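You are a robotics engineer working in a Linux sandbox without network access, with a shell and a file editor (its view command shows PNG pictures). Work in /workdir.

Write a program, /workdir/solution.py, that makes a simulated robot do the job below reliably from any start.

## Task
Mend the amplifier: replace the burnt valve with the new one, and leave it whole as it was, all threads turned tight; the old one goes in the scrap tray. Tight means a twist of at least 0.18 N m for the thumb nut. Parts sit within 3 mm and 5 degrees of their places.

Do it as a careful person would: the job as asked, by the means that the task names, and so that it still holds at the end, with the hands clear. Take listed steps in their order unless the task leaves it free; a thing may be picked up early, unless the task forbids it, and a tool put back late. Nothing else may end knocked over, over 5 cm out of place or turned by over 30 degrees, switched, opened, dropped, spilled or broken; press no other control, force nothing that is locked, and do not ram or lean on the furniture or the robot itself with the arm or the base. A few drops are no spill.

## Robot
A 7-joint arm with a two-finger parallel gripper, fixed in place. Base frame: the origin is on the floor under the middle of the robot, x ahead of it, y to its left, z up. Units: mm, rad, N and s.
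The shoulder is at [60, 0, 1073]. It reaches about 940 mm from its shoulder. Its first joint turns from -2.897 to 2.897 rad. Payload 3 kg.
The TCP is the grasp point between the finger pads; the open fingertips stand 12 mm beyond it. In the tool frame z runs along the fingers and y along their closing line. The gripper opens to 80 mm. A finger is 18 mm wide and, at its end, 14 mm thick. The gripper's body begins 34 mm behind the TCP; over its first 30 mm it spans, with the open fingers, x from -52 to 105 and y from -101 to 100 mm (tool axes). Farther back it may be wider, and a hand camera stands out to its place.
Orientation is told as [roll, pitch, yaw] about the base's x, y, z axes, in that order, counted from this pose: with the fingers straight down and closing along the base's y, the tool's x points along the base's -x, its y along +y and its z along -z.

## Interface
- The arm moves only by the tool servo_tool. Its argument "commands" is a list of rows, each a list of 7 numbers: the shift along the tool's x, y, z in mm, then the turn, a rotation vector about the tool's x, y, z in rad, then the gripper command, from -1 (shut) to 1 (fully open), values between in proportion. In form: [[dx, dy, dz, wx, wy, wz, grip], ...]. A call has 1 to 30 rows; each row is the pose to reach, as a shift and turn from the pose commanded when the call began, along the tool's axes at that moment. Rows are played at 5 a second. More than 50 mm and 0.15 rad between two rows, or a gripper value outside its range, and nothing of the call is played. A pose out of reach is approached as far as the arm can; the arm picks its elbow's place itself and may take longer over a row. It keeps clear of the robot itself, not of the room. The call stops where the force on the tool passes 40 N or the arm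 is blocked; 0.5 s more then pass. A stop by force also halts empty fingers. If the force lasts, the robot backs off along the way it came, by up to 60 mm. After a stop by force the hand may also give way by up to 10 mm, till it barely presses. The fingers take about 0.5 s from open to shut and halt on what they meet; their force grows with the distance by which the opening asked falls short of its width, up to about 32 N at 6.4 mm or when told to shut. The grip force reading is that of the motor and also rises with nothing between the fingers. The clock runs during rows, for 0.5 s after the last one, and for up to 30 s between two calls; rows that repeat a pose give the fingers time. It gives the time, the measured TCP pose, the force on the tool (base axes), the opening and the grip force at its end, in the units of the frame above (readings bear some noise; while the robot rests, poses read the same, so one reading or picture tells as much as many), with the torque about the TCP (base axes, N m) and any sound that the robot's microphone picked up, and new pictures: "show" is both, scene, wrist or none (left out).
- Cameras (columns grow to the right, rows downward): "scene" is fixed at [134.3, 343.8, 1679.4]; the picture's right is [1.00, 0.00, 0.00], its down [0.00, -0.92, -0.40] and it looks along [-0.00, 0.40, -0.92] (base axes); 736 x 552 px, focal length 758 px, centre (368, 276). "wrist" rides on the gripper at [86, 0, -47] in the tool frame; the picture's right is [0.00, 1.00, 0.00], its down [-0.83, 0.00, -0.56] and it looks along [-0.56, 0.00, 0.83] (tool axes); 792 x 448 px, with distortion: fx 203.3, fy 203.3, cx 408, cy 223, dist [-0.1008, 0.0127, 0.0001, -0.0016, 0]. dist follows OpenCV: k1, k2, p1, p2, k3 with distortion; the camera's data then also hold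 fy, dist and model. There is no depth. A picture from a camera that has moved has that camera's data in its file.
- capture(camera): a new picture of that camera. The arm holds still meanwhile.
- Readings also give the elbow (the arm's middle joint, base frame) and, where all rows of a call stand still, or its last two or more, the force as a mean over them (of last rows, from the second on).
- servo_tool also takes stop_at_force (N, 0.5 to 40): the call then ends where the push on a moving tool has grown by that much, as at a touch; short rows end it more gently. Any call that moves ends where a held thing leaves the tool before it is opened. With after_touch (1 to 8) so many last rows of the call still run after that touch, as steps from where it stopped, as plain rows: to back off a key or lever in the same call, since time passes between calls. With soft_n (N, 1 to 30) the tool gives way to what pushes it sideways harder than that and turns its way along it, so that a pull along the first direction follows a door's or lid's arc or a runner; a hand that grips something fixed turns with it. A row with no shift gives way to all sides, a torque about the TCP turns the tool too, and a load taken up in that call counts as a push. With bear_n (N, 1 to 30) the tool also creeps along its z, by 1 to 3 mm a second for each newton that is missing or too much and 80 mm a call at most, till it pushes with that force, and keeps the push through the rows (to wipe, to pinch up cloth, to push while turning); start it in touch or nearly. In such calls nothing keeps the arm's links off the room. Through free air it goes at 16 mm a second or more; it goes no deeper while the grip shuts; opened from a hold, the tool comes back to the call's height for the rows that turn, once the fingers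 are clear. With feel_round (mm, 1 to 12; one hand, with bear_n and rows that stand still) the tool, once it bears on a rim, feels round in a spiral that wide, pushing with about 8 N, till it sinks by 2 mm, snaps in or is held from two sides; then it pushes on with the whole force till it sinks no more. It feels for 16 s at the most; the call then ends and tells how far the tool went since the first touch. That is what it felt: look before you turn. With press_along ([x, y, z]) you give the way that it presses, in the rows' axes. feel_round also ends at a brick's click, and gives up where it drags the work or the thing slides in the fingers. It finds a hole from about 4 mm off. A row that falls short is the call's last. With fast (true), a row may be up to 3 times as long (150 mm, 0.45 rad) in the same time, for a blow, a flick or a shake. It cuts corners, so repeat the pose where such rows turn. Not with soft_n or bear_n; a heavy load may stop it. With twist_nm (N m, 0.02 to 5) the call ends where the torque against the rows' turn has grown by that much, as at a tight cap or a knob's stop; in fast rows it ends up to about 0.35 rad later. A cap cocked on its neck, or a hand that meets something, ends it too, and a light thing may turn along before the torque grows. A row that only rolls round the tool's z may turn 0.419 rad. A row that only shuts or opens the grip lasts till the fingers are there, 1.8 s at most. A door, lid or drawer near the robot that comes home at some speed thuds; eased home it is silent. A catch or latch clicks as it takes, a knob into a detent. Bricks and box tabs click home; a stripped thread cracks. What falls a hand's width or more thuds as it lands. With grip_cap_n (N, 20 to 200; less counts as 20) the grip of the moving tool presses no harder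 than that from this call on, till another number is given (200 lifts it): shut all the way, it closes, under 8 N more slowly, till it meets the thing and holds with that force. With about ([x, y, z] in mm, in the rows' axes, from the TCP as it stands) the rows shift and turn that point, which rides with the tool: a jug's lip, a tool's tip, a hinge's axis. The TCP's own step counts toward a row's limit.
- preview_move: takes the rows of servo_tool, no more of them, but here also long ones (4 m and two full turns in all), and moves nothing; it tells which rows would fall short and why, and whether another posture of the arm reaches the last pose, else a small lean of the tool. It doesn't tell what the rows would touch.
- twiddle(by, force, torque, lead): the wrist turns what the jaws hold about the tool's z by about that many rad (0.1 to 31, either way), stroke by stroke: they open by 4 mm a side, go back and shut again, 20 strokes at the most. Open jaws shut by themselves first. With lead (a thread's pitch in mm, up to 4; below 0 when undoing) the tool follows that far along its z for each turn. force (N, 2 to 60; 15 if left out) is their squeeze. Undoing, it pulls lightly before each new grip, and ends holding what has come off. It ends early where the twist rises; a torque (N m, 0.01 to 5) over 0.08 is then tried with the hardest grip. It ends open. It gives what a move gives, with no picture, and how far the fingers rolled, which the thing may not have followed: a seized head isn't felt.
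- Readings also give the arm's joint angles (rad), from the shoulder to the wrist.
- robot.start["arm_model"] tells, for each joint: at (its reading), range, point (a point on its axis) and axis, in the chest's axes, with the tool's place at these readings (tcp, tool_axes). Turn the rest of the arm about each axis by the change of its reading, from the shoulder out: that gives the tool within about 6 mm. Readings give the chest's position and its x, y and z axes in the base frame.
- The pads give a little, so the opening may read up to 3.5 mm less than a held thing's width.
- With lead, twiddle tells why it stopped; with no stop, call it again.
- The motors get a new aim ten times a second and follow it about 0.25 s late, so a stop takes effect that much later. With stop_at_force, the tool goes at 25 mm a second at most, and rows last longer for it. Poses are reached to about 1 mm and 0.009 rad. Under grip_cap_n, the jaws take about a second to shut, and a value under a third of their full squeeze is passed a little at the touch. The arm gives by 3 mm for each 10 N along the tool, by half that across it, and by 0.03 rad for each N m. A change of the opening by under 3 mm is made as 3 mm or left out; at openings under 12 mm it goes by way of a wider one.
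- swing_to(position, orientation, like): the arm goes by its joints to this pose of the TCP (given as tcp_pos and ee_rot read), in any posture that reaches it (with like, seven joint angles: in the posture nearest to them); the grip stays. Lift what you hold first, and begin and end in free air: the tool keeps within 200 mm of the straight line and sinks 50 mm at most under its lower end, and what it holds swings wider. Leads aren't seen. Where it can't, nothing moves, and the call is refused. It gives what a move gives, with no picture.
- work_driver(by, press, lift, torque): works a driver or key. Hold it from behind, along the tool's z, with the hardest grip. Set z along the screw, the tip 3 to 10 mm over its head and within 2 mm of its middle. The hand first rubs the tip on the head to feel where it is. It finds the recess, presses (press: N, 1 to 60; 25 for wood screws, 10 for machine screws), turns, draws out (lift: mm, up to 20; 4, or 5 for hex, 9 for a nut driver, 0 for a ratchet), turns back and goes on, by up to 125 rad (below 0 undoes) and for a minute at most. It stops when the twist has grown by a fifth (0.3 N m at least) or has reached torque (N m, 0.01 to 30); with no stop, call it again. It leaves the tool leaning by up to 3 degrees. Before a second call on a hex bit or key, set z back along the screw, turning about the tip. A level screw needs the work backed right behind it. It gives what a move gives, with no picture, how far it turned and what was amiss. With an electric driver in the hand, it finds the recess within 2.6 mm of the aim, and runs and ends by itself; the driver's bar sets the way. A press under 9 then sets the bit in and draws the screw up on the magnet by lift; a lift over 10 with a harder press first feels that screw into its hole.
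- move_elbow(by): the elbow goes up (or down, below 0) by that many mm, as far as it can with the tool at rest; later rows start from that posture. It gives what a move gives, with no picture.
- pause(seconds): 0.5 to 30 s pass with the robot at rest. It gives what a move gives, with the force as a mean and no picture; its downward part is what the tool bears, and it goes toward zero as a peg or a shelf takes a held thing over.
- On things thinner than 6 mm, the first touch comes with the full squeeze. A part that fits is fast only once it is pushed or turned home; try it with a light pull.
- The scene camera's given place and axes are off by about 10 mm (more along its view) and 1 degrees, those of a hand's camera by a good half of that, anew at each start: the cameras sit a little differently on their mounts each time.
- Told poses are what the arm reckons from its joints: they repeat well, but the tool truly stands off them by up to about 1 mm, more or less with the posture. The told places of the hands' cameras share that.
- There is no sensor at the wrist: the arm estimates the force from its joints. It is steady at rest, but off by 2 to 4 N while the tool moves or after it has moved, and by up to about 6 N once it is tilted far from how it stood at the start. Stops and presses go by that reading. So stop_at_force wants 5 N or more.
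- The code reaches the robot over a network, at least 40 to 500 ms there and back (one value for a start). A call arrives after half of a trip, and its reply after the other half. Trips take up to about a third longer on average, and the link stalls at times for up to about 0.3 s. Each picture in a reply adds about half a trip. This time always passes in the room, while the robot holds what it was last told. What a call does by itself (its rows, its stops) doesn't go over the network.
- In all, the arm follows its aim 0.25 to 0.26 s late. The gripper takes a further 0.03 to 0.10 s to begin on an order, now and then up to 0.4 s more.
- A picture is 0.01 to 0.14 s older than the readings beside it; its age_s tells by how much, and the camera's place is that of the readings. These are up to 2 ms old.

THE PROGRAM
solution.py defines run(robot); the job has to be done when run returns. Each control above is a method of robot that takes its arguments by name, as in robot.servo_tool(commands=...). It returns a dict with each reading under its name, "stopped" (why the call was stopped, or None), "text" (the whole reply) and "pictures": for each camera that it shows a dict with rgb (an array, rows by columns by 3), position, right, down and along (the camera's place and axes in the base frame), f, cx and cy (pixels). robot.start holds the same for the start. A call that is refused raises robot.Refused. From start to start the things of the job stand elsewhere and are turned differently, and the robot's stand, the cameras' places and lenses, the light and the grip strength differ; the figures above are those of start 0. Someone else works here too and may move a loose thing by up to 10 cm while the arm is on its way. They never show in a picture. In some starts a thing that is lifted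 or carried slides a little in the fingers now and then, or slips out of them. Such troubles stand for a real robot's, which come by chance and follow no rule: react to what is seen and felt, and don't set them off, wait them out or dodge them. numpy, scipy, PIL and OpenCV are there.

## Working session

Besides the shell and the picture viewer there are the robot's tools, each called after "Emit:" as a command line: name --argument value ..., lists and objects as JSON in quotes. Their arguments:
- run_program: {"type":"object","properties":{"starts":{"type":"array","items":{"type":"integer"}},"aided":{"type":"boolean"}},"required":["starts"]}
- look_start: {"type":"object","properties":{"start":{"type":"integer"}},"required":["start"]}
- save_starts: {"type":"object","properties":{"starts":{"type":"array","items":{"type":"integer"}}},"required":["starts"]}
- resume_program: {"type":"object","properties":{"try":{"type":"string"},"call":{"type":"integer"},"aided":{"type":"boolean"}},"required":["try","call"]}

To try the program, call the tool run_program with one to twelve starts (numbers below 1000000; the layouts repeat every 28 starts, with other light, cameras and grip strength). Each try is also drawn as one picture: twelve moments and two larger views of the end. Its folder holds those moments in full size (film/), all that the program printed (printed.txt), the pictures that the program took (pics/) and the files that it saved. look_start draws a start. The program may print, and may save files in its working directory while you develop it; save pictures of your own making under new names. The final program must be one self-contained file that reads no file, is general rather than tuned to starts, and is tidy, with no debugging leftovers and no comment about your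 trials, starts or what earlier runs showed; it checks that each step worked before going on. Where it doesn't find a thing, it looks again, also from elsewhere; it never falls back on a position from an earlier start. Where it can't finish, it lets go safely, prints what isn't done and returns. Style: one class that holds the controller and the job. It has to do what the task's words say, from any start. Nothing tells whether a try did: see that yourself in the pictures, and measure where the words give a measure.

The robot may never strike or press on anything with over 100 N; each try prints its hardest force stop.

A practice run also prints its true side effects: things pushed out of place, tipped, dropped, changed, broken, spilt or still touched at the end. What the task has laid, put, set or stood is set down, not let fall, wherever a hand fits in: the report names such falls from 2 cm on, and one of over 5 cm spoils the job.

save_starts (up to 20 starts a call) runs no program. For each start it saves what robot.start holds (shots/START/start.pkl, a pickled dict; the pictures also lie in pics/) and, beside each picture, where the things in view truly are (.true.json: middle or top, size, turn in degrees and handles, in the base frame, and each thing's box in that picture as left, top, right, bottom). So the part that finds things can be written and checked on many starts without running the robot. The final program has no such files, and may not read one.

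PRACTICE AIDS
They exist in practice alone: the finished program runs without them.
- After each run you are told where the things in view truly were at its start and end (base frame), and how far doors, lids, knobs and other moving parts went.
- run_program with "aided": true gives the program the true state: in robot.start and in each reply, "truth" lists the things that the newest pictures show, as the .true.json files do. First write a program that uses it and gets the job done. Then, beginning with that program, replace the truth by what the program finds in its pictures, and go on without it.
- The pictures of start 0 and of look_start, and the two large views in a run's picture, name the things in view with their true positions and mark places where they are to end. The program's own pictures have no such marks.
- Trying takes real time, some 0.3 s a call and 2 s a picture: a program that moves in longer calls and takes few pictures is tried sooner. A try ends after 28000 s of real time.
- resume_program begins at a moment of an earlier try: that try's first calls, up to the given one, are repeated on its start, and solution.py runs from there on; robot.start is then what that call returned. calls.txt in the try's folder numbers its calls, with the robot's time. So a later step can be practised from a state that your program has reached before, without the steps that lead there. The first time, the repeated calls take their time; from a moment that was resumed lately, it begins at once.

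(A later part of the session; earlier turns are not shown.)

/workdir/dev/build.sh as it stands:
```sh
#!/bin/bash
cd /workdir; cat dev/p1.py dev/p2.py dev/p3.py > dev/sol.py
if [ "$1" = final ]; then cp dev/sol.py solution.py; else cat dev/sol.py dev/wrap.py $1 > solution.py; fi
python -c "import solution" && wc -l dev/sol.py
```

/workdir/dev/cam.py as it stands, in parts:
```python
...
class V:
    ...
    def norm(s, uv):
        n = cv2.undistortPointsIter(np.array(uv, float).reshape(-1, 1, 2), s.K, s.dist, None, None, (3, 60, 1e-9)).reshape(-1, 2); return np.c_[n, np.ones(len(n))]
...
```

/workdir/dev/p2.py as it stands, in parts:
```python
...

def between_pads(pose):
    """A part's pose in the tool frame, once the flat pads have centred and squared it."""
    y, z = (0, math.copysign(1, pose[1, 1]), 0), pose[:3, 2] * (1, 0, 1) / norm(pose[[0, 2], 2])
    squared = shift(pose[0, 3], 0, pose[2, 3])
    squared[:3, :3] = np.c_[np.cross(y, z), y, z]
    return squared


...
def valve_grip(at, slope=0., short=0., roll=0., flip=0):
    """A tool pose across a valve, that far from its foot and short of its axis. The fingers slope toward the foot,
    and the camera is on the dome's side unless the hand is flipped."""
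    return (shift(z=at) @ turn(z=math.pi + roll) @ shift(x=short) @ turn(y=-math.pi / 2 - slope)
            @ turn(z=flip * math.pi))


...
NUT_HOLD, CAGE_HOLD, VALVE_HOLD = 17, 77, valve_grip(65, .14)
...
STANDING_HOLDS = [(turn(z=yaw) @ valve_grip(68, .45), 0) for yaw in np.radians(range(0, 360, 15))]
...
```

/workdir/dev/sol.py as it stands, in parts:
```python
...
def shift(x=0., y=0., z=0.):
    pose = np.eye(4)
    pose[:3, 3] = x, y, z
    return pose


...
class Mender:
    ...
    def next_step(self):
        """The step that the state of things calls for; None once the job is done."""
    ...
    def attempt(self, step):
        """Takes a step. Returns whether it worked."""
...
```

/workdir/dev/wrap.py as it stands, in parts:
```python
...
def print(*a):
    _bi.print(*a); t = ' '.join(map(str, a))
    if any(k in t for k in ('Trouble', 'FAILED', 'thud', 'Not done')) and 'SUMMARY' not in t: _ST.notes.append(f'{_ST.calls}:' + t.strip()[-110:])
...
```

Emit:
resume_program --try "069_start103" --call 107 --aided true

```text
start 103: the program ran to its end; ended at 914 s after 145 calls; force stops 1, the hardest at 40 N; side effects: va burnt is still touched; picture: runs/075_start103/film.png
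truly, at the start (base frame, mm): valve cage middle [139.0, 648.0, 844.0], turned -45.0 degrees; rectifier middle [113.0, 673.0, 828.0], turned -45.0 degrees; new valve middle [302.0, 329.0, 755.0], turned 164.0 degrees; thumb nut middle [139.0, 648.0, 898.0], turned -45.0 degrees; burnt valve middle [164.0, 622.0, 833.0], turned -45.0 degrees; scrap top [352.0, 501.0, 744.0], turned -45.0 degrees; amplifier chassis middle [163.0, 672.0, 821.0], turned -45.0 degrees
truly, at the end (base frame, mm): valve cage middle [-31.0, 655.0, 786.0], turned -134.0 degrees; rectifier middle [113.0, 673.0, 828.0], turned -45.0 degrees; new valve middle [302.0, 329.0, 755.0], turned 164.0 degrees; thumb nut middle [105.0, 517.0, 750.0], turned 135.0 degrees; burnt valve middle [328.0, 427.0, 982.0], turned 130.0 degrees; scrap top [352.0, 501.0, 744.0], turned -45.0 degrees; valve holder middle [269.0, 372.0, 749.0], turned -19.0 degrees; scrap tray middle [352.0, 501.0, 755.0], turned -45.0 degrees; machine head middle [393.0, 214.0, 764.0], turned -53.0 degrees; machine head middle [445.0, 162.0, 764.0], turned -40.0 degrees; amplifier chassis middle [163.0, 672.0, 821.0], turned -45.0 degrees; machine head middle [490.0, 116.0, 764.0], turned -49.0 degrees
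asure_load burnt valve share 0.91 moved [-0.5,0.0,-0.3] [0.0,0.1,0.0] w 26.9 err [-0.4,1.6,2.5] tilt 65 vs 69.1
219 t775 > lay_valve []
   refused swing_to it found no way there; nothing moved from [1.412, 0.326, -0.11, 2.381, -0.997, 1.829, 0.302] to [1.8,0.79,-0.22,2.42,-1.97,2.71,0.34] [191.5,425.5,1025.0]
   ! 228 servo_tool stopped in row 2: the arm was blocked (hand on something outside); the commanded pose is now the measured one [] [190.4, 423.7, 1013.1] 26.9
Trouble: the arm could not reach its goal.
228 t836 > recover []
   230 measure_load burnt valve share 0.94 moved [0.5,0.0,0.8] [0.0,-0.2,0.0] w 26.9 err [-0.2,1.1,-2.7] tilt 96 vs 92.0
230 t838 > survey []
   235 spot cage [-125.2,-114.5,-0.3] err [-0.6,-0.1,-0.3] tilt 0 vs 0.0
   235 spot tray [255.7,46.9,0.2] err [0.4,-0.1,0.2] tilt None vs 0.0
   235 spot holder [287.5,-102.5,0.5] err [-0.1,0.4,0.5] tilt 0 vs 0.0
   235 spot new valve [324.7,-66.8,17.0] err [-1.1,0.5,0.4] tilt 92 vs 92.0
   235 spot nut [69.9,-111.3,3.6] err [-0.2,0.0,-0.0] tilt 39 vs 37.2
235 t846 > scrap_valve []
   236 measure_load burnt valve share 0.90 moved [-0.6,0.0,-0.7] [0.0,0.3,0.0] w 26.9 err [-0.2,1.5,2.3] tilt 66 vs 69.2
236 t846 > lay_valve []
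   refused swing_to it found no way there; nothing moved from [1.412, 0.321, -0.108, 2.388, -0.997, 1.822, 0.3] to [1.8,0.79,-0.22,2.42,-1.97,2.71,0.34] [191.5,425.5,1024.9]
   ! 245 servo_tool stopped in row 2: the arm was blocked (hand on something outside); the commanded pose is now the measured one [] [190.1, 423.8, 1013.5] 26.9
Trouble: the arm could not reach its goal.
245 t904 > recover []
   247 measure_load burnt valve share 0.94 moved [0.5,0.0,0.6] [0.0,-0.2,0.0] w 26.9 err [-0.4,1.3,-2.1] tilt 96 vs 92.4
247 t906 > survey []
   252 spot cage [-125.4,-114.6,-0.2] err [-0.8,-0.1,-0.2] tilt 0 vs 0.0
   252 spot tray [255.3,46.7,0.3] err [0.0,-0.4,0.3] tilt None vs 0.0
   252 spot holder [286.8,-102.8,0.6] err [-0.9,0.0,0.6] tilt 0 vs 0.0
   252 spot new valve [323.7,-66.9,17.2] err [-1.8,0.5,0.6] tilt 92 vs 92.0
   252 spot nut [61.9,-119.1,3.7] err [-2.5,-2.3,0.1] tilt 39 vs 37.2
END calls 252 time 913.8
SUMMARY ['142:Trouble: there is no free way to a pose.', '159:Trouble: the arm could not reach its goal.', '177:Trouble: the arm could not reach its goal.', '194:Trouble: the arm could not reach its goal.', '211:Trouble: the arm could not reach its goal.', '228:Trouble: the arm could not reach its goal.', '245:Trouble: the arm could not reach its goal.'] False
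```

```bash
cd /workdir; sed -n 1,48p runs/075_start103/printed.txt | grep -v "spot \(cage\|tray\|holder\|nut\|new\)" | cut -c1-220
```

```text
RESUME 107 381.9
107 t382 > recover []
109 t385 > survey []
   114 spot burnt valve [76.3,-0.1,59.8] err [-0.8,0.3,2.3] tilt 0 vs 0.5
114 t392 > take_valve []
114 t392 > locate ['burnt valve']
   120 spot burnt valve [76.2,0.0,59.3] err [-0.7,0.3,1.8] tilt 0 vs 0.7
   120 spot burnt valve [76.2,0.0,59.3] err [-0.7,0.3,1.8] tilt 0 vs 0.7
   126 confirm burnt valve share 0.75 err [-0.5,0.1,1.9] tilt 0 vs 0.7
   131 feel False at [77.3,-1.2,126.9] goal [76.6,-1.0,127.4] F [0.0, -1.0, 0.7]
   137 measure_load burnt valve share 0.93 moved [-1.6,0.0,1.0] [0.0,0.5,0.0] w 26.9 err [-0.1,-0.0,-0.5] tilt 0 vs 1.2
137 t468 > scrap_valve []
   138 measure_load burnt valve share 0.93 moved [0.1,0.0,0.1] [0.0,0.7,0.0] w 26.9 err [-0.1,0.4,-0.5] tilt 0 vs 1.8
138 t468 > lay_valve []
Trouble: there is no free way to a pose.
142 t488 > recover []
   144 measure_load burnt valve share 0.98 moved [0.3,0.0,0.7] [0.0,8.5,0.0] w 26.9 err [0.3,-2.0,-5.1] tilt 65 vs 54.6
144 t490 > survey []
148 t496 > scrap_valve []
   149 measure_load burnt valve share 0.90 moved [0.2,0.0,0.7] [0.0,-0.2,0.0] w 26.9 err [-0.9,-2.0,-4.6] tilt 65 vs 54.8
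149 t496 > lay_valve []
   refused swing_to it found no way there; nothing moved from [1.145, 0.478, 0.171, 2.229, 1.468, 1.943, 0.145] to [1.19,0.8,0.27,2.17,2.22,2.46,0.09] [-3.2,555.8,1037.3]
   MOVED thumb nut 158 [103. 514. 748.] -> 159 [105. 517. 750.] 135.0 39
   ! 159 servo_tool stopped in row 3: the arm was blocked (hand on something outside); the commanded pose is now the measured one [] [-3.1, 554.4, 1004.9] 26.9
Trouble: the arm could not reach its goal.
159 t541 > recover []
   161 measure_load burnt valve share 0.95 moved [-0.7,0.0,-1.6] [0.0,-14.5,0.0] w 26.9 err [-1.4,-0.5,-2.9] tilt 91 vs 86.8
161 t542 > survey []
```

View /workdir/runs/075_start103/film.png

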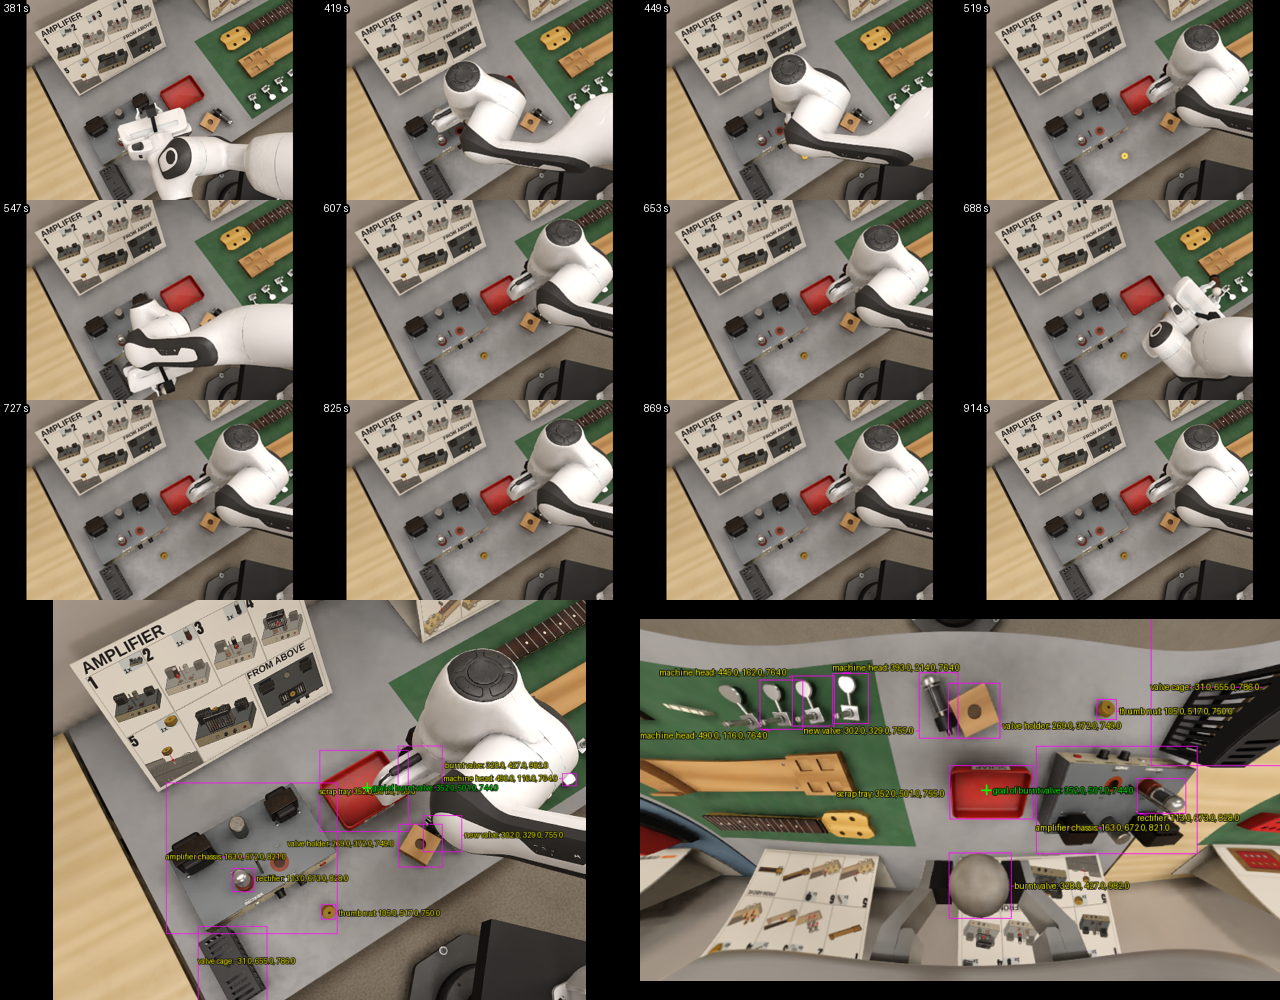

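```bash
cd /workdir; python - <<'E'
s=open('dev/p2.py').read()
old=s[s.index("def between_pads"):s.index("    squared = shift(pose[0, 3]")]
new='''def between_pads(pose):
    """A part's pose in the tool frame, once the flat pads have centred and squared it.
    The x axis of a part that lies across the fingers points away from the palm."""
    z = pose[:3, 2] * (1, 0, 1) / norm(pose[[0, 2], 2])
    y = (0, math.copysign(1, -z[0] if abs(z[0]) > .7 else pose[1, 1]), 0)
'''
s=s.replace(old,new); open('dev/p2.py','w').write(s)
E
cat > /tmp/go.py <<'E'
def go(m):
    if m.held == 'cage':
        for _ in range(2):
            if not m.attempt(m.next_step()): m.attempt(m.recover)
        return
    m.attempt(m.recover)
    for _ in range(4):
        if m.scrapped: break
        if not m.attempt(m.next_step()): m.attempt(m.recover)
E
python dev/resume2.py /tmp/go.py 065_start87:71 069_start103:107; python - <<'E'
import sys; sys.path.insert(0,'dev')
from sol import *
for h in (VALVE_HOLD, valve_grip(45,.3,3,0,1), valve_grip(45,-.45,3,.15,0), STANDING_HOLDS[11][0], STANDING_HOLDS[3][0]):
    print(between_pads(inv(h))[:3,:3].round(2).tolist())
E
```

```text
1630 dev/sol.py
065_start87:71 290.0
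069_start103:107 382.0
[[0.14, 0.0, 0.99], [0.0, -1.0, 0.0], [0.99, 0.0, -0.14]]
[[-0.3, 0.0, -0.96], [0.0, 1.0, -0.0], [0.96, 0.0, -0.3]]
[[-0.43, 0.0, 0.9], [0.0, -1.0, -0.0], [0.9, 0.0, 0.43]]
[[0.43, 0.0, 0.9], [0.0, -1.0, -0.0], [0.9, 0.0, -0.43]]
[[0.43, 0.0, 0.9], [0.0, -1.0, -0.0], [0.9, 0.0, -0.43]]
```

Emit:
resume_program --try "069_start103" --call 107 --aided true

```text
start 103: the program ran to its end; ended at 489 s after 40 calls; force stops 0; side effects: none; picture: runs/076_start103/film.png
truly, at the start (base frame, mm): valve cage middle [139.0, 648.0, 844.0], turned -45.0 degrees; rectifier middle [113.0, 673.0, 828.0], turned -45.0 degrees; new valve middle [302.0, 329.0, 755.0], turned 164.0 degrees; thumb nut middle [139.0, 648.0, 898.0], turned -45.0 degrees; burnt valve middle [164.0, 622.0, 833.0], turned -45.0 degrees; scrap top [352.0, 501.0, 744.0], turned -45.0 degrees; amplifier chassis middle [163.0, 672.0, 821.0], turned -45.0 degrees
truly, at the end (base frame, mm): valve cage middle [-31.0, 655.0, 786.0], turned -134.0 degrees; rectifier middle [113.0, 673.0, 828.0], turned -45.0 degrees; new valve middle [302.0, 329.0, 755.0], turned 164.0 degrees; thumb nut middle [103.0, 514.0, 748.0], turned 135.0 degrees; burnt valve middle [365.0, 500.0, 759.0], turned -160.0 degrees; scrap top [352.0, 501.0, 744.0], turned -45.0 degrees; scrap tray middle [352.0, 501.0, 755.0], turned -45.0 degrees; valve holder middle [269.0, 372.0, 749.0], turned -19.0 degrees; machine head middle [393.0, 214.0, 764.0], turned -53.0 degrees; amplifier chassis middle [163.0, 672.0, 821.0], turned -45.0 degrees; leaflet middle [474.0, 827.0, 873.0], turned -44.0 degrees
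RESUME 107 381.9
107 t382 > recover []
109 t385 > survey []
   114 spot cage [-125.8,-114.9,-0.3] err [-1.2,-0.4,-0.3] tilt 0 vs 0.0
   114 spot tray [255.7,47.4,0.3] err [0.4,0.3,0.3] tilt None vs 0.0
   114 spot holder [287.6,-102.7,0.5] err [-0.0,0.2,0.5] tilt 0 vs 0.0
   114 spot new valve [324.6,-66.8,17.0] err [-0.9,0.6,0.5] tilt 92 vs 92.0
   114 spot burnt valve [76.3,-0.1,59.8] err [-0.8,0.3,2.3] tilt 0 vs 0.5
   114 spot nut [63.3,-121.0,3.6] err [-1.8,-0.8,2.0] tilt 0 vs 37.2
114 t392 > take_valve []
114 t392 > locate ['burnt valve']
   120 spot burnt valve [76.4,-0.1,59.3] err [-0.5,0.2,1.8] tilt 0 vs 0.7
   120 spot cage [-126.1,-114.5,-1.0] err [-1.5,-0.1,-1.0] tilt 0 vs 0.0
   120 spot tray [254.0,46.5,0.4] err [-1.3,-0.6,0.4] tilt None vs 0.0
   120 spot holder [288.5,-102.7,-0.0] err [0.8,0.2,-0.0] tilt 0 vs 0.0
   120 spot new valve [325.0,-67.2,16.9] err [-1.1,-0.1,0.3] tilt 92 vs 92.0
   120 spot burnt valve [76.4,-0.1,59.4] err [-0.5,0.2,1.9] tilt 0 vs 0.7
   120 spot nut [74.1,-124.4,3.6] err [0.6,-1.6,1.9] tilt 0 vs 37.2
   126 confirm burnt valve share 0.72 err [-0.3,0.2,1.8] tilt 0 vs 0.7
   130 feel False at [76.7,-1.0,126.7] goal [76.8,-0.9,127.3] F [-0.2, -1.6, 0.0]
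   134 measure_load burnt valve share 0.96 moved [-2.0,0.0,0.9] [0.0,0.9,0.0] w 26.9 err [-0.4,0.4,-0.4] tilt 0 vs 1.6
134 t466 > scrap_valve []
   135 measure_load burnt valve share 0.98 moved [-0.2,0.0,-0.0] [0.0,-0.3,0.0] w 26.9 err [-0.4,0.2,-0.6] tilt 0 vs 1.3
   141 confirm tray share 0.70 err [-1.3,-1.5,0.5] tilt None vs 0.0
   142 feel False at [286.3,45.8,35.2] goal [286.3,45.7,35.0] F [-1.2, 0.4, -0.9]
   144 feel True at [286.1,45.6,20.0] goal [286.3,45.7,11.0] F [-1.8, -1.5, -0.4]
   145 let_go tool [286.3,45.5,19.7]
   147 confirm tray share 0.74 err [-1.2,-1.0,1.0] tilt None vs 0.0
END calls 147 time 489.0
SUMMARY [] True
```

Emit:
resume_program --try "065_start87" --call 71 --aided true

```text
start 87: the program ran to its end; ended at 352 s after 29 calls; force stops 0; side effects: va burnt is still touched; picture: runs/077_start87/film.png
truly, at the start (base frame, mm): valve cage middle [245.0, 612.0, 844.0], turned -45.0 degrees; rectifier middle [219.0, 638.0, 828.0], turned -45.0 degrees; new valve middle [344.0, 302.0, 755.0], turned 165.0 degrees; thumb nut middle [245.0, 612.0, 898.0], turned -45.0 degrees; burnt valve middle [270.0, 587.0, 833.0], turned -45.0 degrees; scrap top [458.0, 465.0, 744.0], turned -45.0 degrees; valve holder middle [331.0, 387.0, 749.0], turned -45.0 degrees
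truly, at the end (base frame, mm): valve cage middle [89.0, 578.0, 786.0], turned -45.0 degrees; rectifier middle [219.0, 638.0, 828.0], turned -45.0 degrees; thumb nut middle [216.0, 449.0, 748.0], turned 96.0 degrees; burnt valve middle [271.0, 586.0, 938.0], turned -45.0 degrees; amplifier chassis middle [269.0, 637.0, 821.0], turned -45.0 degrees; scrap tray middle [458.0, 465.0, 755.0], turned -45.0 degrees; leaflet middle [598.0, 743.0, 873.0], turned -49.0 degrees
RESUME 71 289.7
71 t290 > park []
   MOVED valve cage 0 [244. 612. 958.] -> 72 [ 90. 578. 935.] -45.0 0
   75 feel True at [-86.0,-134.5,98.6] goal [-85.4,-135.0,90.2] F [1.2, -1.2, -1.4]
   76 let_go tool [-85.9,-135.5,98.6]
77 t303 > pull_valve []
77 t303 > survey []
   81 spot cage [-85.4,-134.2,0.1] err [1.3,0.7,0.0] tilt 0 vs 0.0
   81 spot tray [256.1,47.5,0.4] err [2.5,0.3,0.3] tilt None vs 0.0
   81 spot holder [220.7,-97.9,0.3] err [1.3,-0.0,0.2] tilt 0 vs 0.0
   81 spot new valve [315.2,-187.1,17.2] err [0.9,-0.9,0.6] tilt 92 vs 92.0
   81 spot nut [94.2,-141.6,3.6] err [1.2,-1.2,1.9] tilt 0 vs 37.2
   92 feel False at [34.9,0.5,111.6] goal [34.3,0.9,112.2] F [-0.2, -0.4, -2.1]
   98 measure_load burnt valve share 1.00 moved [0.5,0.0,-0.5] [0.0,-0.2,0.0] w 26.8 err [0.5,1.2,0.2] tilt 1 vs 0.2
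   ! 99 servo_tool None ['heard: pop'] [271.4, 588.0, 877.0] 26.8
END calls 100 time 352.4
SUMMARY [] False
```

```bash
cd /workdir; dev/build.sh; grep -c inject solution.py
```

```text
1630 dev/sol.py
0
```

Emit:
run_program --starts '[108,109,110,111,112,113,114,115,116,117,118,119]' --aided false

```text
start 108: the program ran to its end; ended at 909 s after 296 calls; force stops 0; side effects: none; picture: runs/078_start108/film.png
truly, at the start (base frame, mm): valve cage middle [456.0, 510.0, 844.0], turned -90.0 degrees; rectifier middle [456.0, 546.0, 828.0], turned -90.0 degrees; new valve middle [288.0, 380.0, 755.0], turned 177.0 degrees; thumb nut middle [456.0, 510.0, 898.0], turned -90.0 degrees; burnt valve middle [456.0, 474.0, 833.0], turned -90.0 degrees; scrap top [503.0, 255.0, 744.0], turned -90.0 degrees; amplifier chassis middle [491.0, 510.0, 821.0], turned -90.0 degrees; valve holder middle [358.0, 290.0, 749.0], turned -90.0 degrees; scrap tray middle [503.0, 255.0, 755.0], turned -90.0 degrees; leaflet middle [720.0, 394.0, 873.0], turned -82.0 degrees
truly, at the end (base frame, mm): valve cage middle [456.0, 510.0, 844.0], turned -90.0 degrees; rectifier middle [456.0, 546.0, 828.0], turned -90.0 degrees; new valve middle [456.0, 474.0, 833.0], turned 167.0 degrees; thumb nut middle [456.0, 510.0, 898.0], turned 56.0 degrees; burnt valve middle [486.0, 264.0, 759.0], turned -180.0 degrees; scrap top [503.0, 255.0, 744.0], turned -90.0 degrees; amplifier chassis middle [490.0, 510.0, 821.0], turned -90.0 degrees; leaflet middle [720.0, 394.0, 873.0], turned -82.0 degrees; valve holder middle [358.0, 290.0, 749.0], turned -90.0 degrees; scrap tray middle [503.0, 255.0, 755.0], turned -90.0 degrees
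474 > locate ['new valve']
   133 spot new valve [286.6,-133.3,16.8] 
   133 spot cage None
   133 spot tray [254.9,48.0,0.2] 
   133 spot holder [219.8,-97.7,-0.2] 
   133 spot new valve [286.6,-133.3,16.8] 
   133 spot nut [16.0,-134.4,-0.0] 
   137 confirm new valve share 0.69 
   139 feel False at [331.4,-89.3,16.0] goal [331.8,-89.0,15.8] F [0.9, -1.7, -0.4]
   142 measure_load new valve share 0.92 moved [0.4,0.0,-0.7] [0.0,-0.5,0.0] w 27.2 
142 t522 > fit_valve []
   148 measure_load new valve share 0.92 moved [-0.0,0.0,1.2] [0.0,-0.2,0.0] w 27.2 
   152 feel True at [36.2,-2.3,115.3] goal [36.5,-2.3,109.7] F [0.9, 1.1, 2.2]
   ! 162 servo_tool None ['heard: snap'] [453.9, 474.4, 850.2] 27.2
   162 push_valve True [35.8,-1.9,109.4] F [-1.0, -0.7, 15.9]
   163 let_go tool [35.8,-2.0,109.4]
164 t556 > take_cage []
164 t556 > locate ['cage']
   170 spot cage [-125.0,-115.5,-0.4] 
   174 confirm cage share 0.82 
   179 feel False at [-125.3,-115.8,77.5] goal [-124.6,-115.4,77.0] F [2.0, -1.8, 1.7]
   183 measure_load cage share 0.70 moved [0.3,0.0,-0.2] [0.0,-0.4,0.0] w 54.0 
185 t586 > fit_cage []
   186 measure_load cage share 0.66 moved [0.4,0.0,0.4] [0.0,-0.1,0.0] w 54.0 
   189 measure_load cage share 0.94 moved [-0.6,0.0,-0.4] [0.0,-0.0,0.0] w 54.0 
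   194 feel False at [1.0,0.2,155.4] goal [1.0,-0.2,155.3] F [-1.5, -0.6, 0.8]
   200 feel True at [0.5,-0.2,137.9] goal [1.0,-0.2,131.3] F [-0.8, 0.0, 2.8]
   202 settle_cage True [0.7,0.5,135.3] goal [1.0,-0.2,135.3]
   203 let_go tool [0.7,0.4,135.3]
204 t622 > take_nut []
204 t622 > locate ['nut']
   212 spot nut [15.7,-134.4,-0.2] 
   217 confirm nut share 0.98 
   219 feel False at [14.6,-134.2,16.4] goal [15.4,-134.4,16.5] F [0.4, 0.3, 0.9]
226 t660 > fit_nut []
   230 measure_load nut share 0.62 moved [2.5,0.0,-1.0] [0.0,-0.8,0.0] w 24.8 
   233 feel True at [-0.8,0.2,170.7] goal [-2.1,0.8,165.6] F [-1.3, -2.0, 1.5]
   234 twiddle [-0.6,-0.2,168.0] ('', 12.497) w 38.9
   238 twiddle [-0.3,0.0,166.0] ('', 12.497) w 38.9
   244 twiddle [0.3,-0.4,165.3] ('', 12.497) w 38.9
   ! 248 twiddle the twist at the wrist rose to the torque asked for [] [455.3, 510.2, 909.8] 38.9
   248 twiddle [-0.0,-0.4,169.0] ('the twist at the wrist rose to the torque asked for', 3.142) w 38.9
248 t861 > tighten_nut []
   271 stroke mean 0.092 max 0.133
   294 stroke mean 0.344 max 0.470
END calls 296 time 909.0 cpu 165 side -92 [1.16,0.65,-0.02,2.07,-1.86,1.28,-0.41]

SUMMARY [] fitted ['cage', 'new valve', 'nut'] True

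start 109: the program ran to its end; ended at 1092 s after 323 calls; force stops 0; side effects: none; picture: runs/078_start109/film.png
truly, at the start (base frame, mm): valve cage middle [174.0, 683.0, 844.0], turned -45.0 degrees; rectifier middle [148.0, 709.0, 828.0], turned -45.0 degrees; new valve middle [147.0, 436.0, 755.0], turned -161.0 degrees; thumb nut middle [174.0, 683.0, 898.0], turned -45.0 degrees; burnt valve middle [199.0, 658.0, 833.0], turned -45.0 degrees; scrap top [387.0, 536.0, 744.0], turned -45.0 degrees
truly, at the end (base frame, mm): valve cage middle [72.0, 656.0, 786.0], turned -45.0 degrees; rectifier middle [149.0, 709.0, 828.0], turned -45.0 degrees; new valve middle [199.0, 658.0, 833.0], turned -92.0 degrees; thumb nut middle [103.0, 563.0, 748.0], turned -86.0 degrees; burnt valve middle [396.0, 529.0, 759.0], turned -133.0 degrees; scrap top [387.0, 536.0, 744.0], turned -45.0 degrees; amplifier chassis middle [198.0, 707.0, 821.0], turned -45.0 degrees; valve holder middle [177.0, 486.0, 749.0], turned -37.0 degrees; leaflet middle [424.0, 829.0, 873.0], turned -36.0 degrees
 272 spot holder [142.0,-136.9,-0.2] 
   272 spot nut [35.1,-135.0,-0.0] 
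272 t919 > take_cage []
272 t919 > locate ['cage']
   277 spot cage [-53.2,-91.3,-0.1] 
Trouble: the fingers have no room round the cage.
277 t944 > recover []
279 t949 > survey []
   283 spot cage [-53.1,-91.7,0.4] 
   283 spot tray [255.8,47.5,0.2] 
   283 spot holder [142.1,-137.0,-0.1] 
   283 spot nut [35.1,-135.1,0.0] 
283 t955 > take_cage []
283 t955 > locate ['cage']
   287 spot cage [-53.1,-91.5,-0.2] 
Trouble: the fingers have no room round the cage.
287 t978 > recover []
289 t983 > survey []
   293 spot cage [-53.2,-91.3,0.2] 
   293 spot tray [256.1,47.8,0.1] 
   293 spot holder [142.2,-136.8,-0.2] 
   293 spot nut [35.1,-135.0,-0.0] 
293 t989 > take_cage []
293 t989 > locate ['cage']
   299 spot cage [-53.3,-91.5,-0.2] 
Trouble: the fingers have no room round the cage.
299 t1016 > recover []
301 t1021 > survey []
   305 spot cage [-53.1,-91.4,0.3] 
   305 spot tray [255.9,47.7,0.2] 
   305 spot holder [142.2,-136.8,-0.1] 
   305 spot nut [35.2,-134.9,-0.0] 
305 t1028 > take_cage []
305 t1028 > locate ['cage']
   311 spot cage [-53.3,-91.4,-0.3] 
Trouble: the fingers have no room round the cage.
311 t1053 > recover []
313 t1057 > survey []
   317 spot cage [-52.9,-91.3,0.5] 
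   317 spot tray [255.8,47.8,0.1] 
   317 spot holder [142.0,-136.8,-0.1] 
   317 spot nut [35.1,-134.8,0.0] 
317 t1064 > take_cage []
317 t1064 > locate ['cage']
   321 spot cage [-53.2,-91.4,-0.3] 
Trouble: the fingers have no room round the cage.
Not done: the cage is not fitted, the nut is not fitted
END calls 323 time 1091.8 cpu 398 side -35 [1.08,0.65,0.17,2.06,2.54,1.0,0.16]

SUMMARY ['194:Trouble: the cage is no longer where it was.', '204:Trouble: the fingers have no room round the cage.', '214:Trouble: the fingers have no room round the cage.', '224:Trouble: the fingers have no room round the cage.', '234:Trouble: the fingers have no room round the cage.', '244:Trouble: the fingers have no room round the cage.', '256:Trouble: the fingers have no room round the cage.', '266:Trouble: the fingers have no room round the cage.', '277:Trouble: the fingers have no room round the cage.', '287:Trouble: the fingers have no room round the cage.', '299:Trouble: the fingers have no room round the cage.', '311:Trouble: the fingers have no room round the cage.', '321:Trouble: the fingers have no room round the cage.', '323:Not done: the cage is not fitted, the nut is not fitted'] fitted ['new valve'] True

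start 110: the program ran to its end; ended at 886 s after 309 calls; force stops 0; side effects: none; picture: runs/078_start110/film.png
truly, at the start (base frame, mm): valve cage middle [648.0, -209.0, 844.0], turned -135.0 degrees; rectifier middle [673.0, -184.0, 828.0], turned -135.0 degrees; new valve middle [355.0, -361.0, 755.0], turned 68.0 degrees; thumb nut middle [648.0, -209.0, 898.0], turned -135.0 degrees; burnt valve middle [622.0, -235.0, 833.0], turned -135.0 degrees; scrap top [501.0, -423.0, 744.0], turned -135.0 degrees; valve holder middle [423.0, -296.0, 749.0], turned -135.0 degrees; amplifier chassis middle [672.0, -234.0, 821.0], turned -135.0 degrees
truly, at the end (base frame, mm): valve cage middle [647.0, -209.0, 844.0], turned -135.0 degrees; rectifier middle [673.0, -184.0, 828.0], turned -135.0 degrees; new valve middle [622.0, -235.0, 833.0], turned 171.0 degrees; thumb nut middle [648.0, -209.0, 898.0], turned 176.0 degrees; burnt valve middle [506.0, -443.0, 759.0], turned -52.0 degrees; scrap top [501.0, -423.0, 744.0], turned -135.0 degrees; amplifier chassis middle [672.0, -234.0, 821.0], turned -135.0 degrees; valve holder middle [423.0, -296.0, 749.0], turned -135.0 degrees; scrap tray middle [501.0, -423.0, 755.0], turned -135.0 degrees; leaflet middle [778.0, -544.0, 873.0], turned -143.0 degrees
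lve']
   149 spot new valve [371.0,-119.9,16.7] 
   149 spot cage [-87.1,-134.0,-0.2] 
   149 spot tray [255.4,47.9,0.1] 
   149 spot holder [219.7,-97.5,-0.2] 
   149 spot new valve [370.8,-119.9,16.7] 
   149 spot nut [95.1,-135.2,-0.0] 
   153 confirm new valve share 0.77 
   158 feel False at [307.6,-119.9,16.2] goal [307.8,-119.8,15.9] F [-0.3, 0.8, -1.4]
   161 measure_load new valve share 0.92 moved [-1.1,0.0,-0.7] [0.0,-0.2,0.0] w 26.8 
161 t539 > fit_valve []
   167 measure_load new valve share 0.99 moved [1.7,0.0,0.9] [0.0,-0.3,0.0] w 26.8 
   175 feel True at [37.3,-1.3,115.1] goal [36.8,-1.2,110.1] F [-0.5, -0.8, -2.5]
   ! 183 servo_tool None ['heard: snap'] [620.5, -234.8, 849.5] 26.8
   183 push_valve True [37.0,-1.1,109.2] F [-1.4, -0.6, 8.4]
   184 let_go tool [36.9,-1.0,109.2]
185 t573 > take_cage []
185 t573 > locate ['cage']
   192 spot cage [-85.1,-134.6,-0.3] 
   196 confirm cage share 1.00 
   201 feel False at [-85.3,-133.8,77.0] goal [-85.1,-134.5,76.8] F [-0.2, 0.3, -1.5]
   204 measure_load cage share 0.97 moved [0.3,0.0,-0.3] [0.0,-0.1,0.0] w 53.8 
206 t601 > fit_cage []
   207 measure_load cage share 0.97 moved [-0.2,0.0,0.4] [0.0,0.0,0.0] w 53.8 
   210 measure_load cage share 0.98 moved [-0.3,0.0,0.2] [0.0,-0.0,0.0] w 53.8 
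   214 feel False at [0.8,-0.6,153.9] goal [0.3,-0.3,154.9] F [-0.5, 1.3, -1.9]
   220 feel True at [0.2,-0.2,135.1] goal [0.3,-0.3,130.9] F [0.6, 1.1, 0.0]
   220 settle_cage True [0.2,-0.2,135.1] goal [0.3,-0.3,134.9]
   221 let_go tool [0.1,-0.1,135.1]
222 t626 > take_nut []
222 t626 > locate ['nut']
   227 spot nut [95.2,-135.2,-0.1] 
   230 confirm nut share 1.00 
   232 feel False at [94.8,-134.8,17.1] goal [95.1,-135.2,16.9] F [-0.1, 1.4, -0.7]
235 t655 > fit_nut []
   239 measure_load nut share 0.93 moved [0.4,0.0,0.3] [0.0,-0.5,0.0] w 25.4 
   245 feel True at [-0.6,0.2,172.1] goal [-0.4,0.5,167.3] F [0.2, 0.9, -0.7]
   246 twiddle [-0.1,-0.2,170.4] ('', 12.497) w 39.4
   249 twiddle [-0.6,0.1,167.2] ('', 12.497) w 40.5
   253 twiddle [-0.1,-0.2,167.4] ('', 12.497) w 40.1
   ! 256 twiddle the twist at the wrist rose to the torque asked for [] [648.3, -209.0, 907.7] 38.9
   256 twiddle [-0.9,0.3,167.4] ('the twist at the wrist rose to the torque asked for', 0.646) w 38.9
256 t840 > tighten_nut []
   282 stroke mean -0.130 max -0.100
   307 stroke mean 0.133 max 0.255
END calls 309 time 885.8 cpu 168 side -42 [-0.68,0.54,0.12,2.27,2.46,1.13,0.15]

SUMMARY [] fitted ['cage', 'new valve', 'nut'] True

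start 111: the program ran to its end; ended at 916 s after 323 calls; force stops 0; side effects: none; picture: runs/078_start111/film.png
truly, at the start (base frame, mm): valve cage middle [174.0, 683.0, 844.0], turned -45.0 degrees; rectifier middle [148.0, 709.0, 828.0], turned -45.0 degrees; new valve middle [118.0, 547.0, 755.0], turned -64.0 degrees; thumb nut middle [174.0, 683.0, 898.0], turned -45.0 degrees; burnt valve middle [199.0, 658.0, 833.0], turned -45.0 degrees; scrap top [387.0, 536.0, 744.0], turned -45.0 degrees; machine head middle [429.0, 249.0, 764.0], turned -53.0 degrees; machine head middle [480.0, 197.0, 764.0], turned -40.0 degrees; valve holder middle [260.0, 458.0, 749.0], turned -45.0 degrees; scrap tray middle [387.0, 536.0, 755.0], turned -45.0 degrees
truly, at the end (base frame, mm): valve cage middle [174.0, 683.0, 844.0], turned -45.0 degrees; rectifier middle [148.0, 709.0, 828.0], turned -45.0 degrees; new valve middle [199.0, 658.0, 833.0], turned -102.0 degrees; thumb nut middle [174.0, 683.0, 898.0], turned -59.0 degrees; burnt valve middle [396.0, 529.0, 759.0], turned -133.0 degrees; scrap top [387.0, 536.0, 744.0], turned -45.0 degrees; amplifier chassis middle [198.0, 707.0, 821.0], turned -45.0 degrees; valve holder middle [260.0, 458.0, 749.0], turned -45.0 degrees; leaflet middle [475.0, 802.0, 873.0], turned -45.0 degrees; scrap tray middle [387.0, 536.0, 755.0], turned -45.0 degrees
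526 > take_valve []
154 t526 > locate ['new valve']
   158 spot new valve [34.7,-156.8,16.8] 
   158 spot cage None
   158 spot tray None
   158 spot holder [220.9,-97.9,-0.2] 
   158 spot new valve [34.7,-156.8,16.8] 
   158 spot nut [295.8,-134.7,-0.0] 
   162 confirm new valve share 0.85 
   166 feel False at [98.0,-155.4,16.0] goal [97.6,-155.7,16.4] F [0.0, 1.1, -0.5]
   171 measure_load new valve share 0.80 moved [-1.2,0.0,-0.1] [0.0,-0.4,0.0] w 26.9 
171 t570 > fit_valve []
   177 measure_load new valve share 0.99 moved [1.5,0.0,0.7] [0.0,-0.2,0.0] w 26.9 
   184 feel True at [37.3,-1.2,115.6] goal [37.4,-0.9,110.0] F [-0.5, 2.7, 0.6]
   ! 194 servo_tool None ['heard: snap'] [199.5, 657.0, 850.0] 26.9
   194 push_valve True [36.4,-0.4,109.8] F [-1.6, 1.4, 11.5]
   195 let_go tool [36.6,-0.4,109.8]
196 t602 > take_cage []
196 t602 > locate ['cage']
   203 spot cage [-85.4,-115.0,-0.2] 
   209 confirm cage share 0.95 
   214 feel False at [-85.5,-115.5,76.9] goal [-85.5,-114.9,76.9] F [0.6, -1.1, -0.5]
   218 measure_load cage share 0.81 moved [-0.6,0.0,-0.6] [0.0,0.2,0.0] w 53.8 
220 t633 > fit_cage []
   221 measure_load cage share 0.67 moved [0.1,0.0,0.4] [0.0,0.1,0.0] w 53.8 
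   224 measure_load cage share 0.92 moved [0.0,0.0,-0.5] [0.0,-0.2,0.0] w 53.8 
   226 feel False at [2.0,0.4,154.5] goal [0.9,-0.2,154.1] F [0.1, 0.0, -1.2]
   232 feel True at [0.9,0.1,134.8] goal [0.9,-0.2,130.1] F [0.0, 0.3, -0.4]
   232 settle_cage True [0.9,0.1,134.8] goal [0.9,-0.2,134.1]
   233 let_go tool [0.9,0.0,134.8]
234 t657 > take_nut []
234 t657 > locate ['nut']
   240 spot nut [295.0,-134.8,-0.1] 
   243 confirm nut share 0.99 
   245 feel False at [295.3,-135.1,17.1] goal [295.0,-134.8,16.9] F [-0.2, -0.6, 1.7]
248 t686 > fit_nut []
   252 measure_load nut share 0.60 moved [0.4,0.0,-0.9] [0.0,-0.6,0.0] w 25.0 
   258 feel True at [0.4,-0.4,171.4] goal [0.0,-0.0,165.8] F [0.5, 0.2, 1.3]
   259 twiddle [0.2,0.0,170.3] ('', 12.497) w 39.0
   262 twiddle [-0.0,0.2,166.1] ('', 12.497) w 39.4
   268 twiddle [-0.3,0.2,166.1] ('', 12.497) w 39.4
   ! 274 twiddle the twist at the wrist rose to the torque asked for [] [173.8, 683.3, 907.8] 39.8
   274 twiddle [-0.3,0.0,167.6] ('the twist at the wrist rose to the torque asked for', 0.716) w 39.8
274 t874 > tighten_nut []
   297 stroke mean 0.068 max 0.157
   321 stroke mean 0.302 max 0.350
END calls 323 time 915.8 cpu 188 side -35 [1.08,0.65,0.17,2.06,2.53,1.0,0.16]

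SUMMARY [] fitted ['cage', 'new valve', 'nut'] True

start 112: the program ran to its end; ended at 875 s after 274 calls; force stops 0; side effects: none; picture: runs/078_start112/film.png
truly, at the start (base frame, mm): valve cage middle [40.0, 706.0, 844.0], turned 0.0 degrees; rectifier middle [4.0, 706.0, 828.0], turned 0.0 degrees; new valve middle [122.0, 600.0, 755.0], turned -27.0 degrees; thumb nut middle [40.0, 706.0, 898.0], turned 0.0 degrees; burnt valve middle [76.0, 706.0, 833.0], turned 0.0 degrees; scrap top [295.0, 753.0, 744.0], turned 0.0 degrees
truly, at the end (base frame, mm): valve cage middle [41.0, 706.0, 844.0], turned 0.0 degrees; rectifier middle [4.0, 706.0, 828.0], turned 0.0 degrees; new valve middle [76.0, 706.0, 833.0], turned -64.0 degrees; thumb nut middle [40.0, 706.0, 898.0], turned 151.0 degrees; burnt valve middle [292.0, 763.0, 759.0], turned 8.0 degrees; scrap top [295.0, 753.0, 744.0], turned 0.0 degrees; amplifier chassis middle [40.0, 740.0, 821.0], turned 0.0 degrees; leaflet middle [177.0, 962.0, 873.0], turned -2.0 degrees; valve holder middle [260.0, 608.0, 749.0], turned 0.0 degrees; scrap tray middle [295.0, 753.0, 755.0], turned 0.0 degrees
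   119 spot new valve [98.6,-62.6,16.7] 
   119 spot nut [-52.9,-127.6,-0.0] 
   123 confirm new valve share 0.78 
   125 feel False at [72.2,-127.8,15.6] goal [72.7,-127.3,15.9] F [-1.0, 2.5, 2.5]
   129 measure_load new valve share 0.95 moved [-0.2,0.0,-0.1] [0.0,-0.4,0.0] w 26.9 
129 t496 > fit_valve []
   134 measure_load new valve share 1.00 moved [0.1,0.0,-0.1] [0.0,-0.2,0.0] w 26.9 
   141 feel True at [37.0,-1.1,120.6] goal [37.1,-1.2,115.3] F [-2.2, 0.9, 2.9]
   ! 150 servo_tool None ['heard: snap'] [77.2, 706.0, 855.3] 26.9
   150 push_valve True [36.8,-0.0,114.9] F [-5.0, -5.0, 13.7]
   151 let_go tool [36.8,-0.1,114.9]
152 t531 > take_cage []
152 t531 > locate ['cage']
   158 spot cage [-104.7,-115.1,-0.2] 
   162 confirm cage share 0.97 
   167 feel False at [-104.6,-114.9,77.4] goal [-104.8,-115.2,76.8] F [-0.7, 1.8, 1.6]
   169 measure_load cage share 0.97 moved [0.5,0.0,0.1] [0.0,-0.2,0.0] w 53.9 
171 t561 > fit_cage []
   172 measure_load cage share 0.96 moved [0.0,0.0,-0.1] [0.0,-0.1,0.0] w 53.9 
   175 measure_load cage share 0.86 moved [0.1,0.0,-0.2] [0.0,-0.1,0.0] w 53.9 
   180 feel False at [1.2,-0.3,154.8] goal [1.2,-0.3,155.2] F [-0.9, -0.3, -0.4]
   187 feel True at [1.2,-0.2,135.6] goal [1.2,-0.3,131.2] F [-0.8, 1.1, 2.8]
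   187 settle_cage True [1.2,-0.2,135.6] goal [1.2,-0.3,135.2]
   188 let_go tool [1.3,-0.2,135.6]
189 t591 > take_nut []
189 t591 > locate ['nut']
   194 spot nut [-52.9,-128.1,-0.2] 
   199 confirm nut share 1.00 
   202 feel False at [-52.8,-127.8,16.8] goal [-53.0,-128.0,16.8] F [1.2, 2.2, 3.3]
205 t620 > fit_nut []
   209 measure_load nut share 0.88 moved [-0.1,0.0,-0.4] [0.0,0.3,0.0] w 24.8 
   214 feel True at [-0.3,0.2,171.1] goal [-0.1,0.2,166.3] F [-0.9, 1.4, 1.1]
   215 twiddle [-0.3,0.2,169.0] ('', 12.497) w 38.9
   218 twiddle [-0.3,-0.3,166.5] ('', 12.497) w 38.9
   221 twiddle [-0.3,-0.3,166.3] ('', 12.497) w 38.8
   ! 227 twiddle the twist at the wrist rose to the torque asked for [] [40.3, 705.8, 907.8] 38.8
   227 twiddle [-0.1,-0.2,167.4] ('the twist at the wrist rose to the torque asked for', 2.164) w 38.8
227 t826 > tighten_nut []
   250 stroke mean 0.024 max 0.072
   272 stroke mean 0.294 max 0.475
END calls 274 time 874.6 cpu 156 side -42 [1.31,0.8,0.03,1.78,1.91,1.17,0.53]

SUMMARY ["48:eld thing left the tool; the commanded pose is now the measured one ['heard: thud'] [-12.0, 582.3, 937.2] 20.9", '48:Trouble: the nut slipped out of the fingers.'] fitted ['cage', 'new valve', 'nut'] True

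start 113: the program ran to its end; ended at 1570 s after 550 calls; force stops 0; side effects: va cage on the floor; picture: runs/078_start113/film.png
truly, at the start (base frame, mm): valve cage middle [174.0, 612.0, 844.0], turned -45.0 degrees; rectifier middle [148.0, 638.0, 828.0], turned -45.0 degrees; new valve middle [309.0, 369.0, 755.0], turned 44.0 degrees; thumb nut middle [174.0, 612.0, 898.0], turned -45.0 degrees; burnt valve middle [199.0, 587.0, 833.0], turned -45.0 degrees; scrap top [387.0, 465.0, 744.0], turned -45.0 degrees
truly, at the end (base frame, mm): valve cage middle [-98.0, 491.0, 27.0], turned 19.0 degrees; rectifier middle [148.0, 638.0, 828.0], turned -45.0 degrees; new valve middle [200.0, 586.0, 833.0], turned -69.0 degrees; thumb nut middle [145.0, 450.0, 748.0], turned -76.0 degrees; burnt valve middle [387.0, 464.0, 759.0], turned -157.0 degrees; scrap top [388.0, 465.0, 744.0], turned -45.0 degrees; amplifier chassis middle [198.0, 637.0, 821.0], turned -45.0 degrees; leaflet middle [456.0, 675.0, 873.0], turned -46.0 degrees; scrap tray middle [388.0, 465.0, 755.0], turned -45.0 degrees; valve holder middle [257.0, 359.0, 749.0], turned -64.0 degrees
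nd.
440 t1254 > recover []
442 t1259 > survey []
   447 spot cage None
   447 spot tray [255.7,47.5,0.2] 
   447 spot holder [238.0,-120.3,0.3] 
   447 spot nut [96.3,-141.8,3.7] 
447 t1269 > search []
447 t1269 > locate ['cage']
   451 spot cage None
   455 spot cage None
   457 spot cage None
   459 spot cage None
   462 spot cage None
   465 spot cage None
   467 spot cage None
Trouble: the cage was not found.
467 t1332 > recover []
469 t1337 > survey []
   474 spot cage None
   474 spot tray [256.1,47.8,0.2] 
   474 spot holder [238.2,-120.0,0.3] 
   474 spot nut [95.6,-141.8,3.7] 
474 t1346 > search []
474 t1346 > locate ['cage']
   478 spot cage None
   482 spot cage None
   484 spot cage None
   486 spot cage None
   489 spot cage None
   492 spot cage None
   494 spot cage None
Trouble: the cage was not found.
494 t1409 > recover []
496 t1414 > survey []
   501 spot cage None
   501 spot tray [255.8,47.6,0.2] 
   501 spot holder [238.0,-120.3,0.3] 
   501 spot nut [96.2,-141.9,3.7] 
501 t1424 > search []
501 t1424 > locate ['cage']
   505 spot cage None
   509 spot cage None
   511 spot cage None
   513 spot cage None
   516 spot cage None
   519 spot cage None
   521 spot cage None
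Trouble: the cage was not found.
521 t1490 > recover []
523 t1495 > survey []
   528 spot cage None
   528 spot tray [255.9,48.0,0.2] 
   528 spot holder [238.3,-120.1,0.2] 
   528 spot nut [95.4,-141.6,3.6] 
528 t1505 > search []
528 t1505 > locate ['cage']
   532 spot cage None
   536 spot cage None
   538 spot cage None
   540 spot cage None
   543 spot cage None
   546 spot cage None
   548 spot cage None
Trouble: the cage was not found.
Not done: the cage is not fitted, the nut is not fitted
END calls 550 time 1570.0 cpu 600 side -35 [1.04,0.53,0.14,2.3,2.52,1.13,0.13]

SUMMARY ['222:Trouble: the cage slipped out of the fingers.', "223:! 223 servo_tool None ['heard: thud, thud'] [18.1, 576.9, 930.5] 57.8", '250:Trouble: the cage was not found.', '277:Trouble: the cage was not found.', '304:Trouble: the cage was not found.', '332:Trouble: the cage was not found.', '359:Trouble: the cage was not found.', '386:Trouble: the cage was not found.', '413:Trouble: the cage was not found.', '440:Trouble: the cage was not found.', '467:Trouble: the cage was not found.', '494:Trouble: the cage was not found.', '521:Trouble: the cage was not found.', '548:Trouble: the cage was not found.', '550:Not done: the cage is not fitted, the nut is not fitted'] fitted ['new valve'] True

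start 114: the program ran to its end; ended at 1005 s after 365 calls; force stops 0; side effects: none; picture: runs/078_start114/film.png
truly, at the start (base frame, mm): valve cage middle [90.0, 656.0, 844.0], turned 0.0 degrees; rectifier middle [54.0, 656.0, 828.0], turned 0.0 degrees; new valve middle [172.0, 548.0, 755.0], turned 173.0 degrees; thumb nut middle [90.0, 656.0, 898.0], turned 0.0 degrees; burnt valve middle [126.0, 656.0, 833.0], turned 0.0 degrees; scrap top [345.0, 703.0, 744.0], turned 0.0 degrees; amplifier chassis middle [90.0, 690.0, 821.0], turned 0.0 degrees
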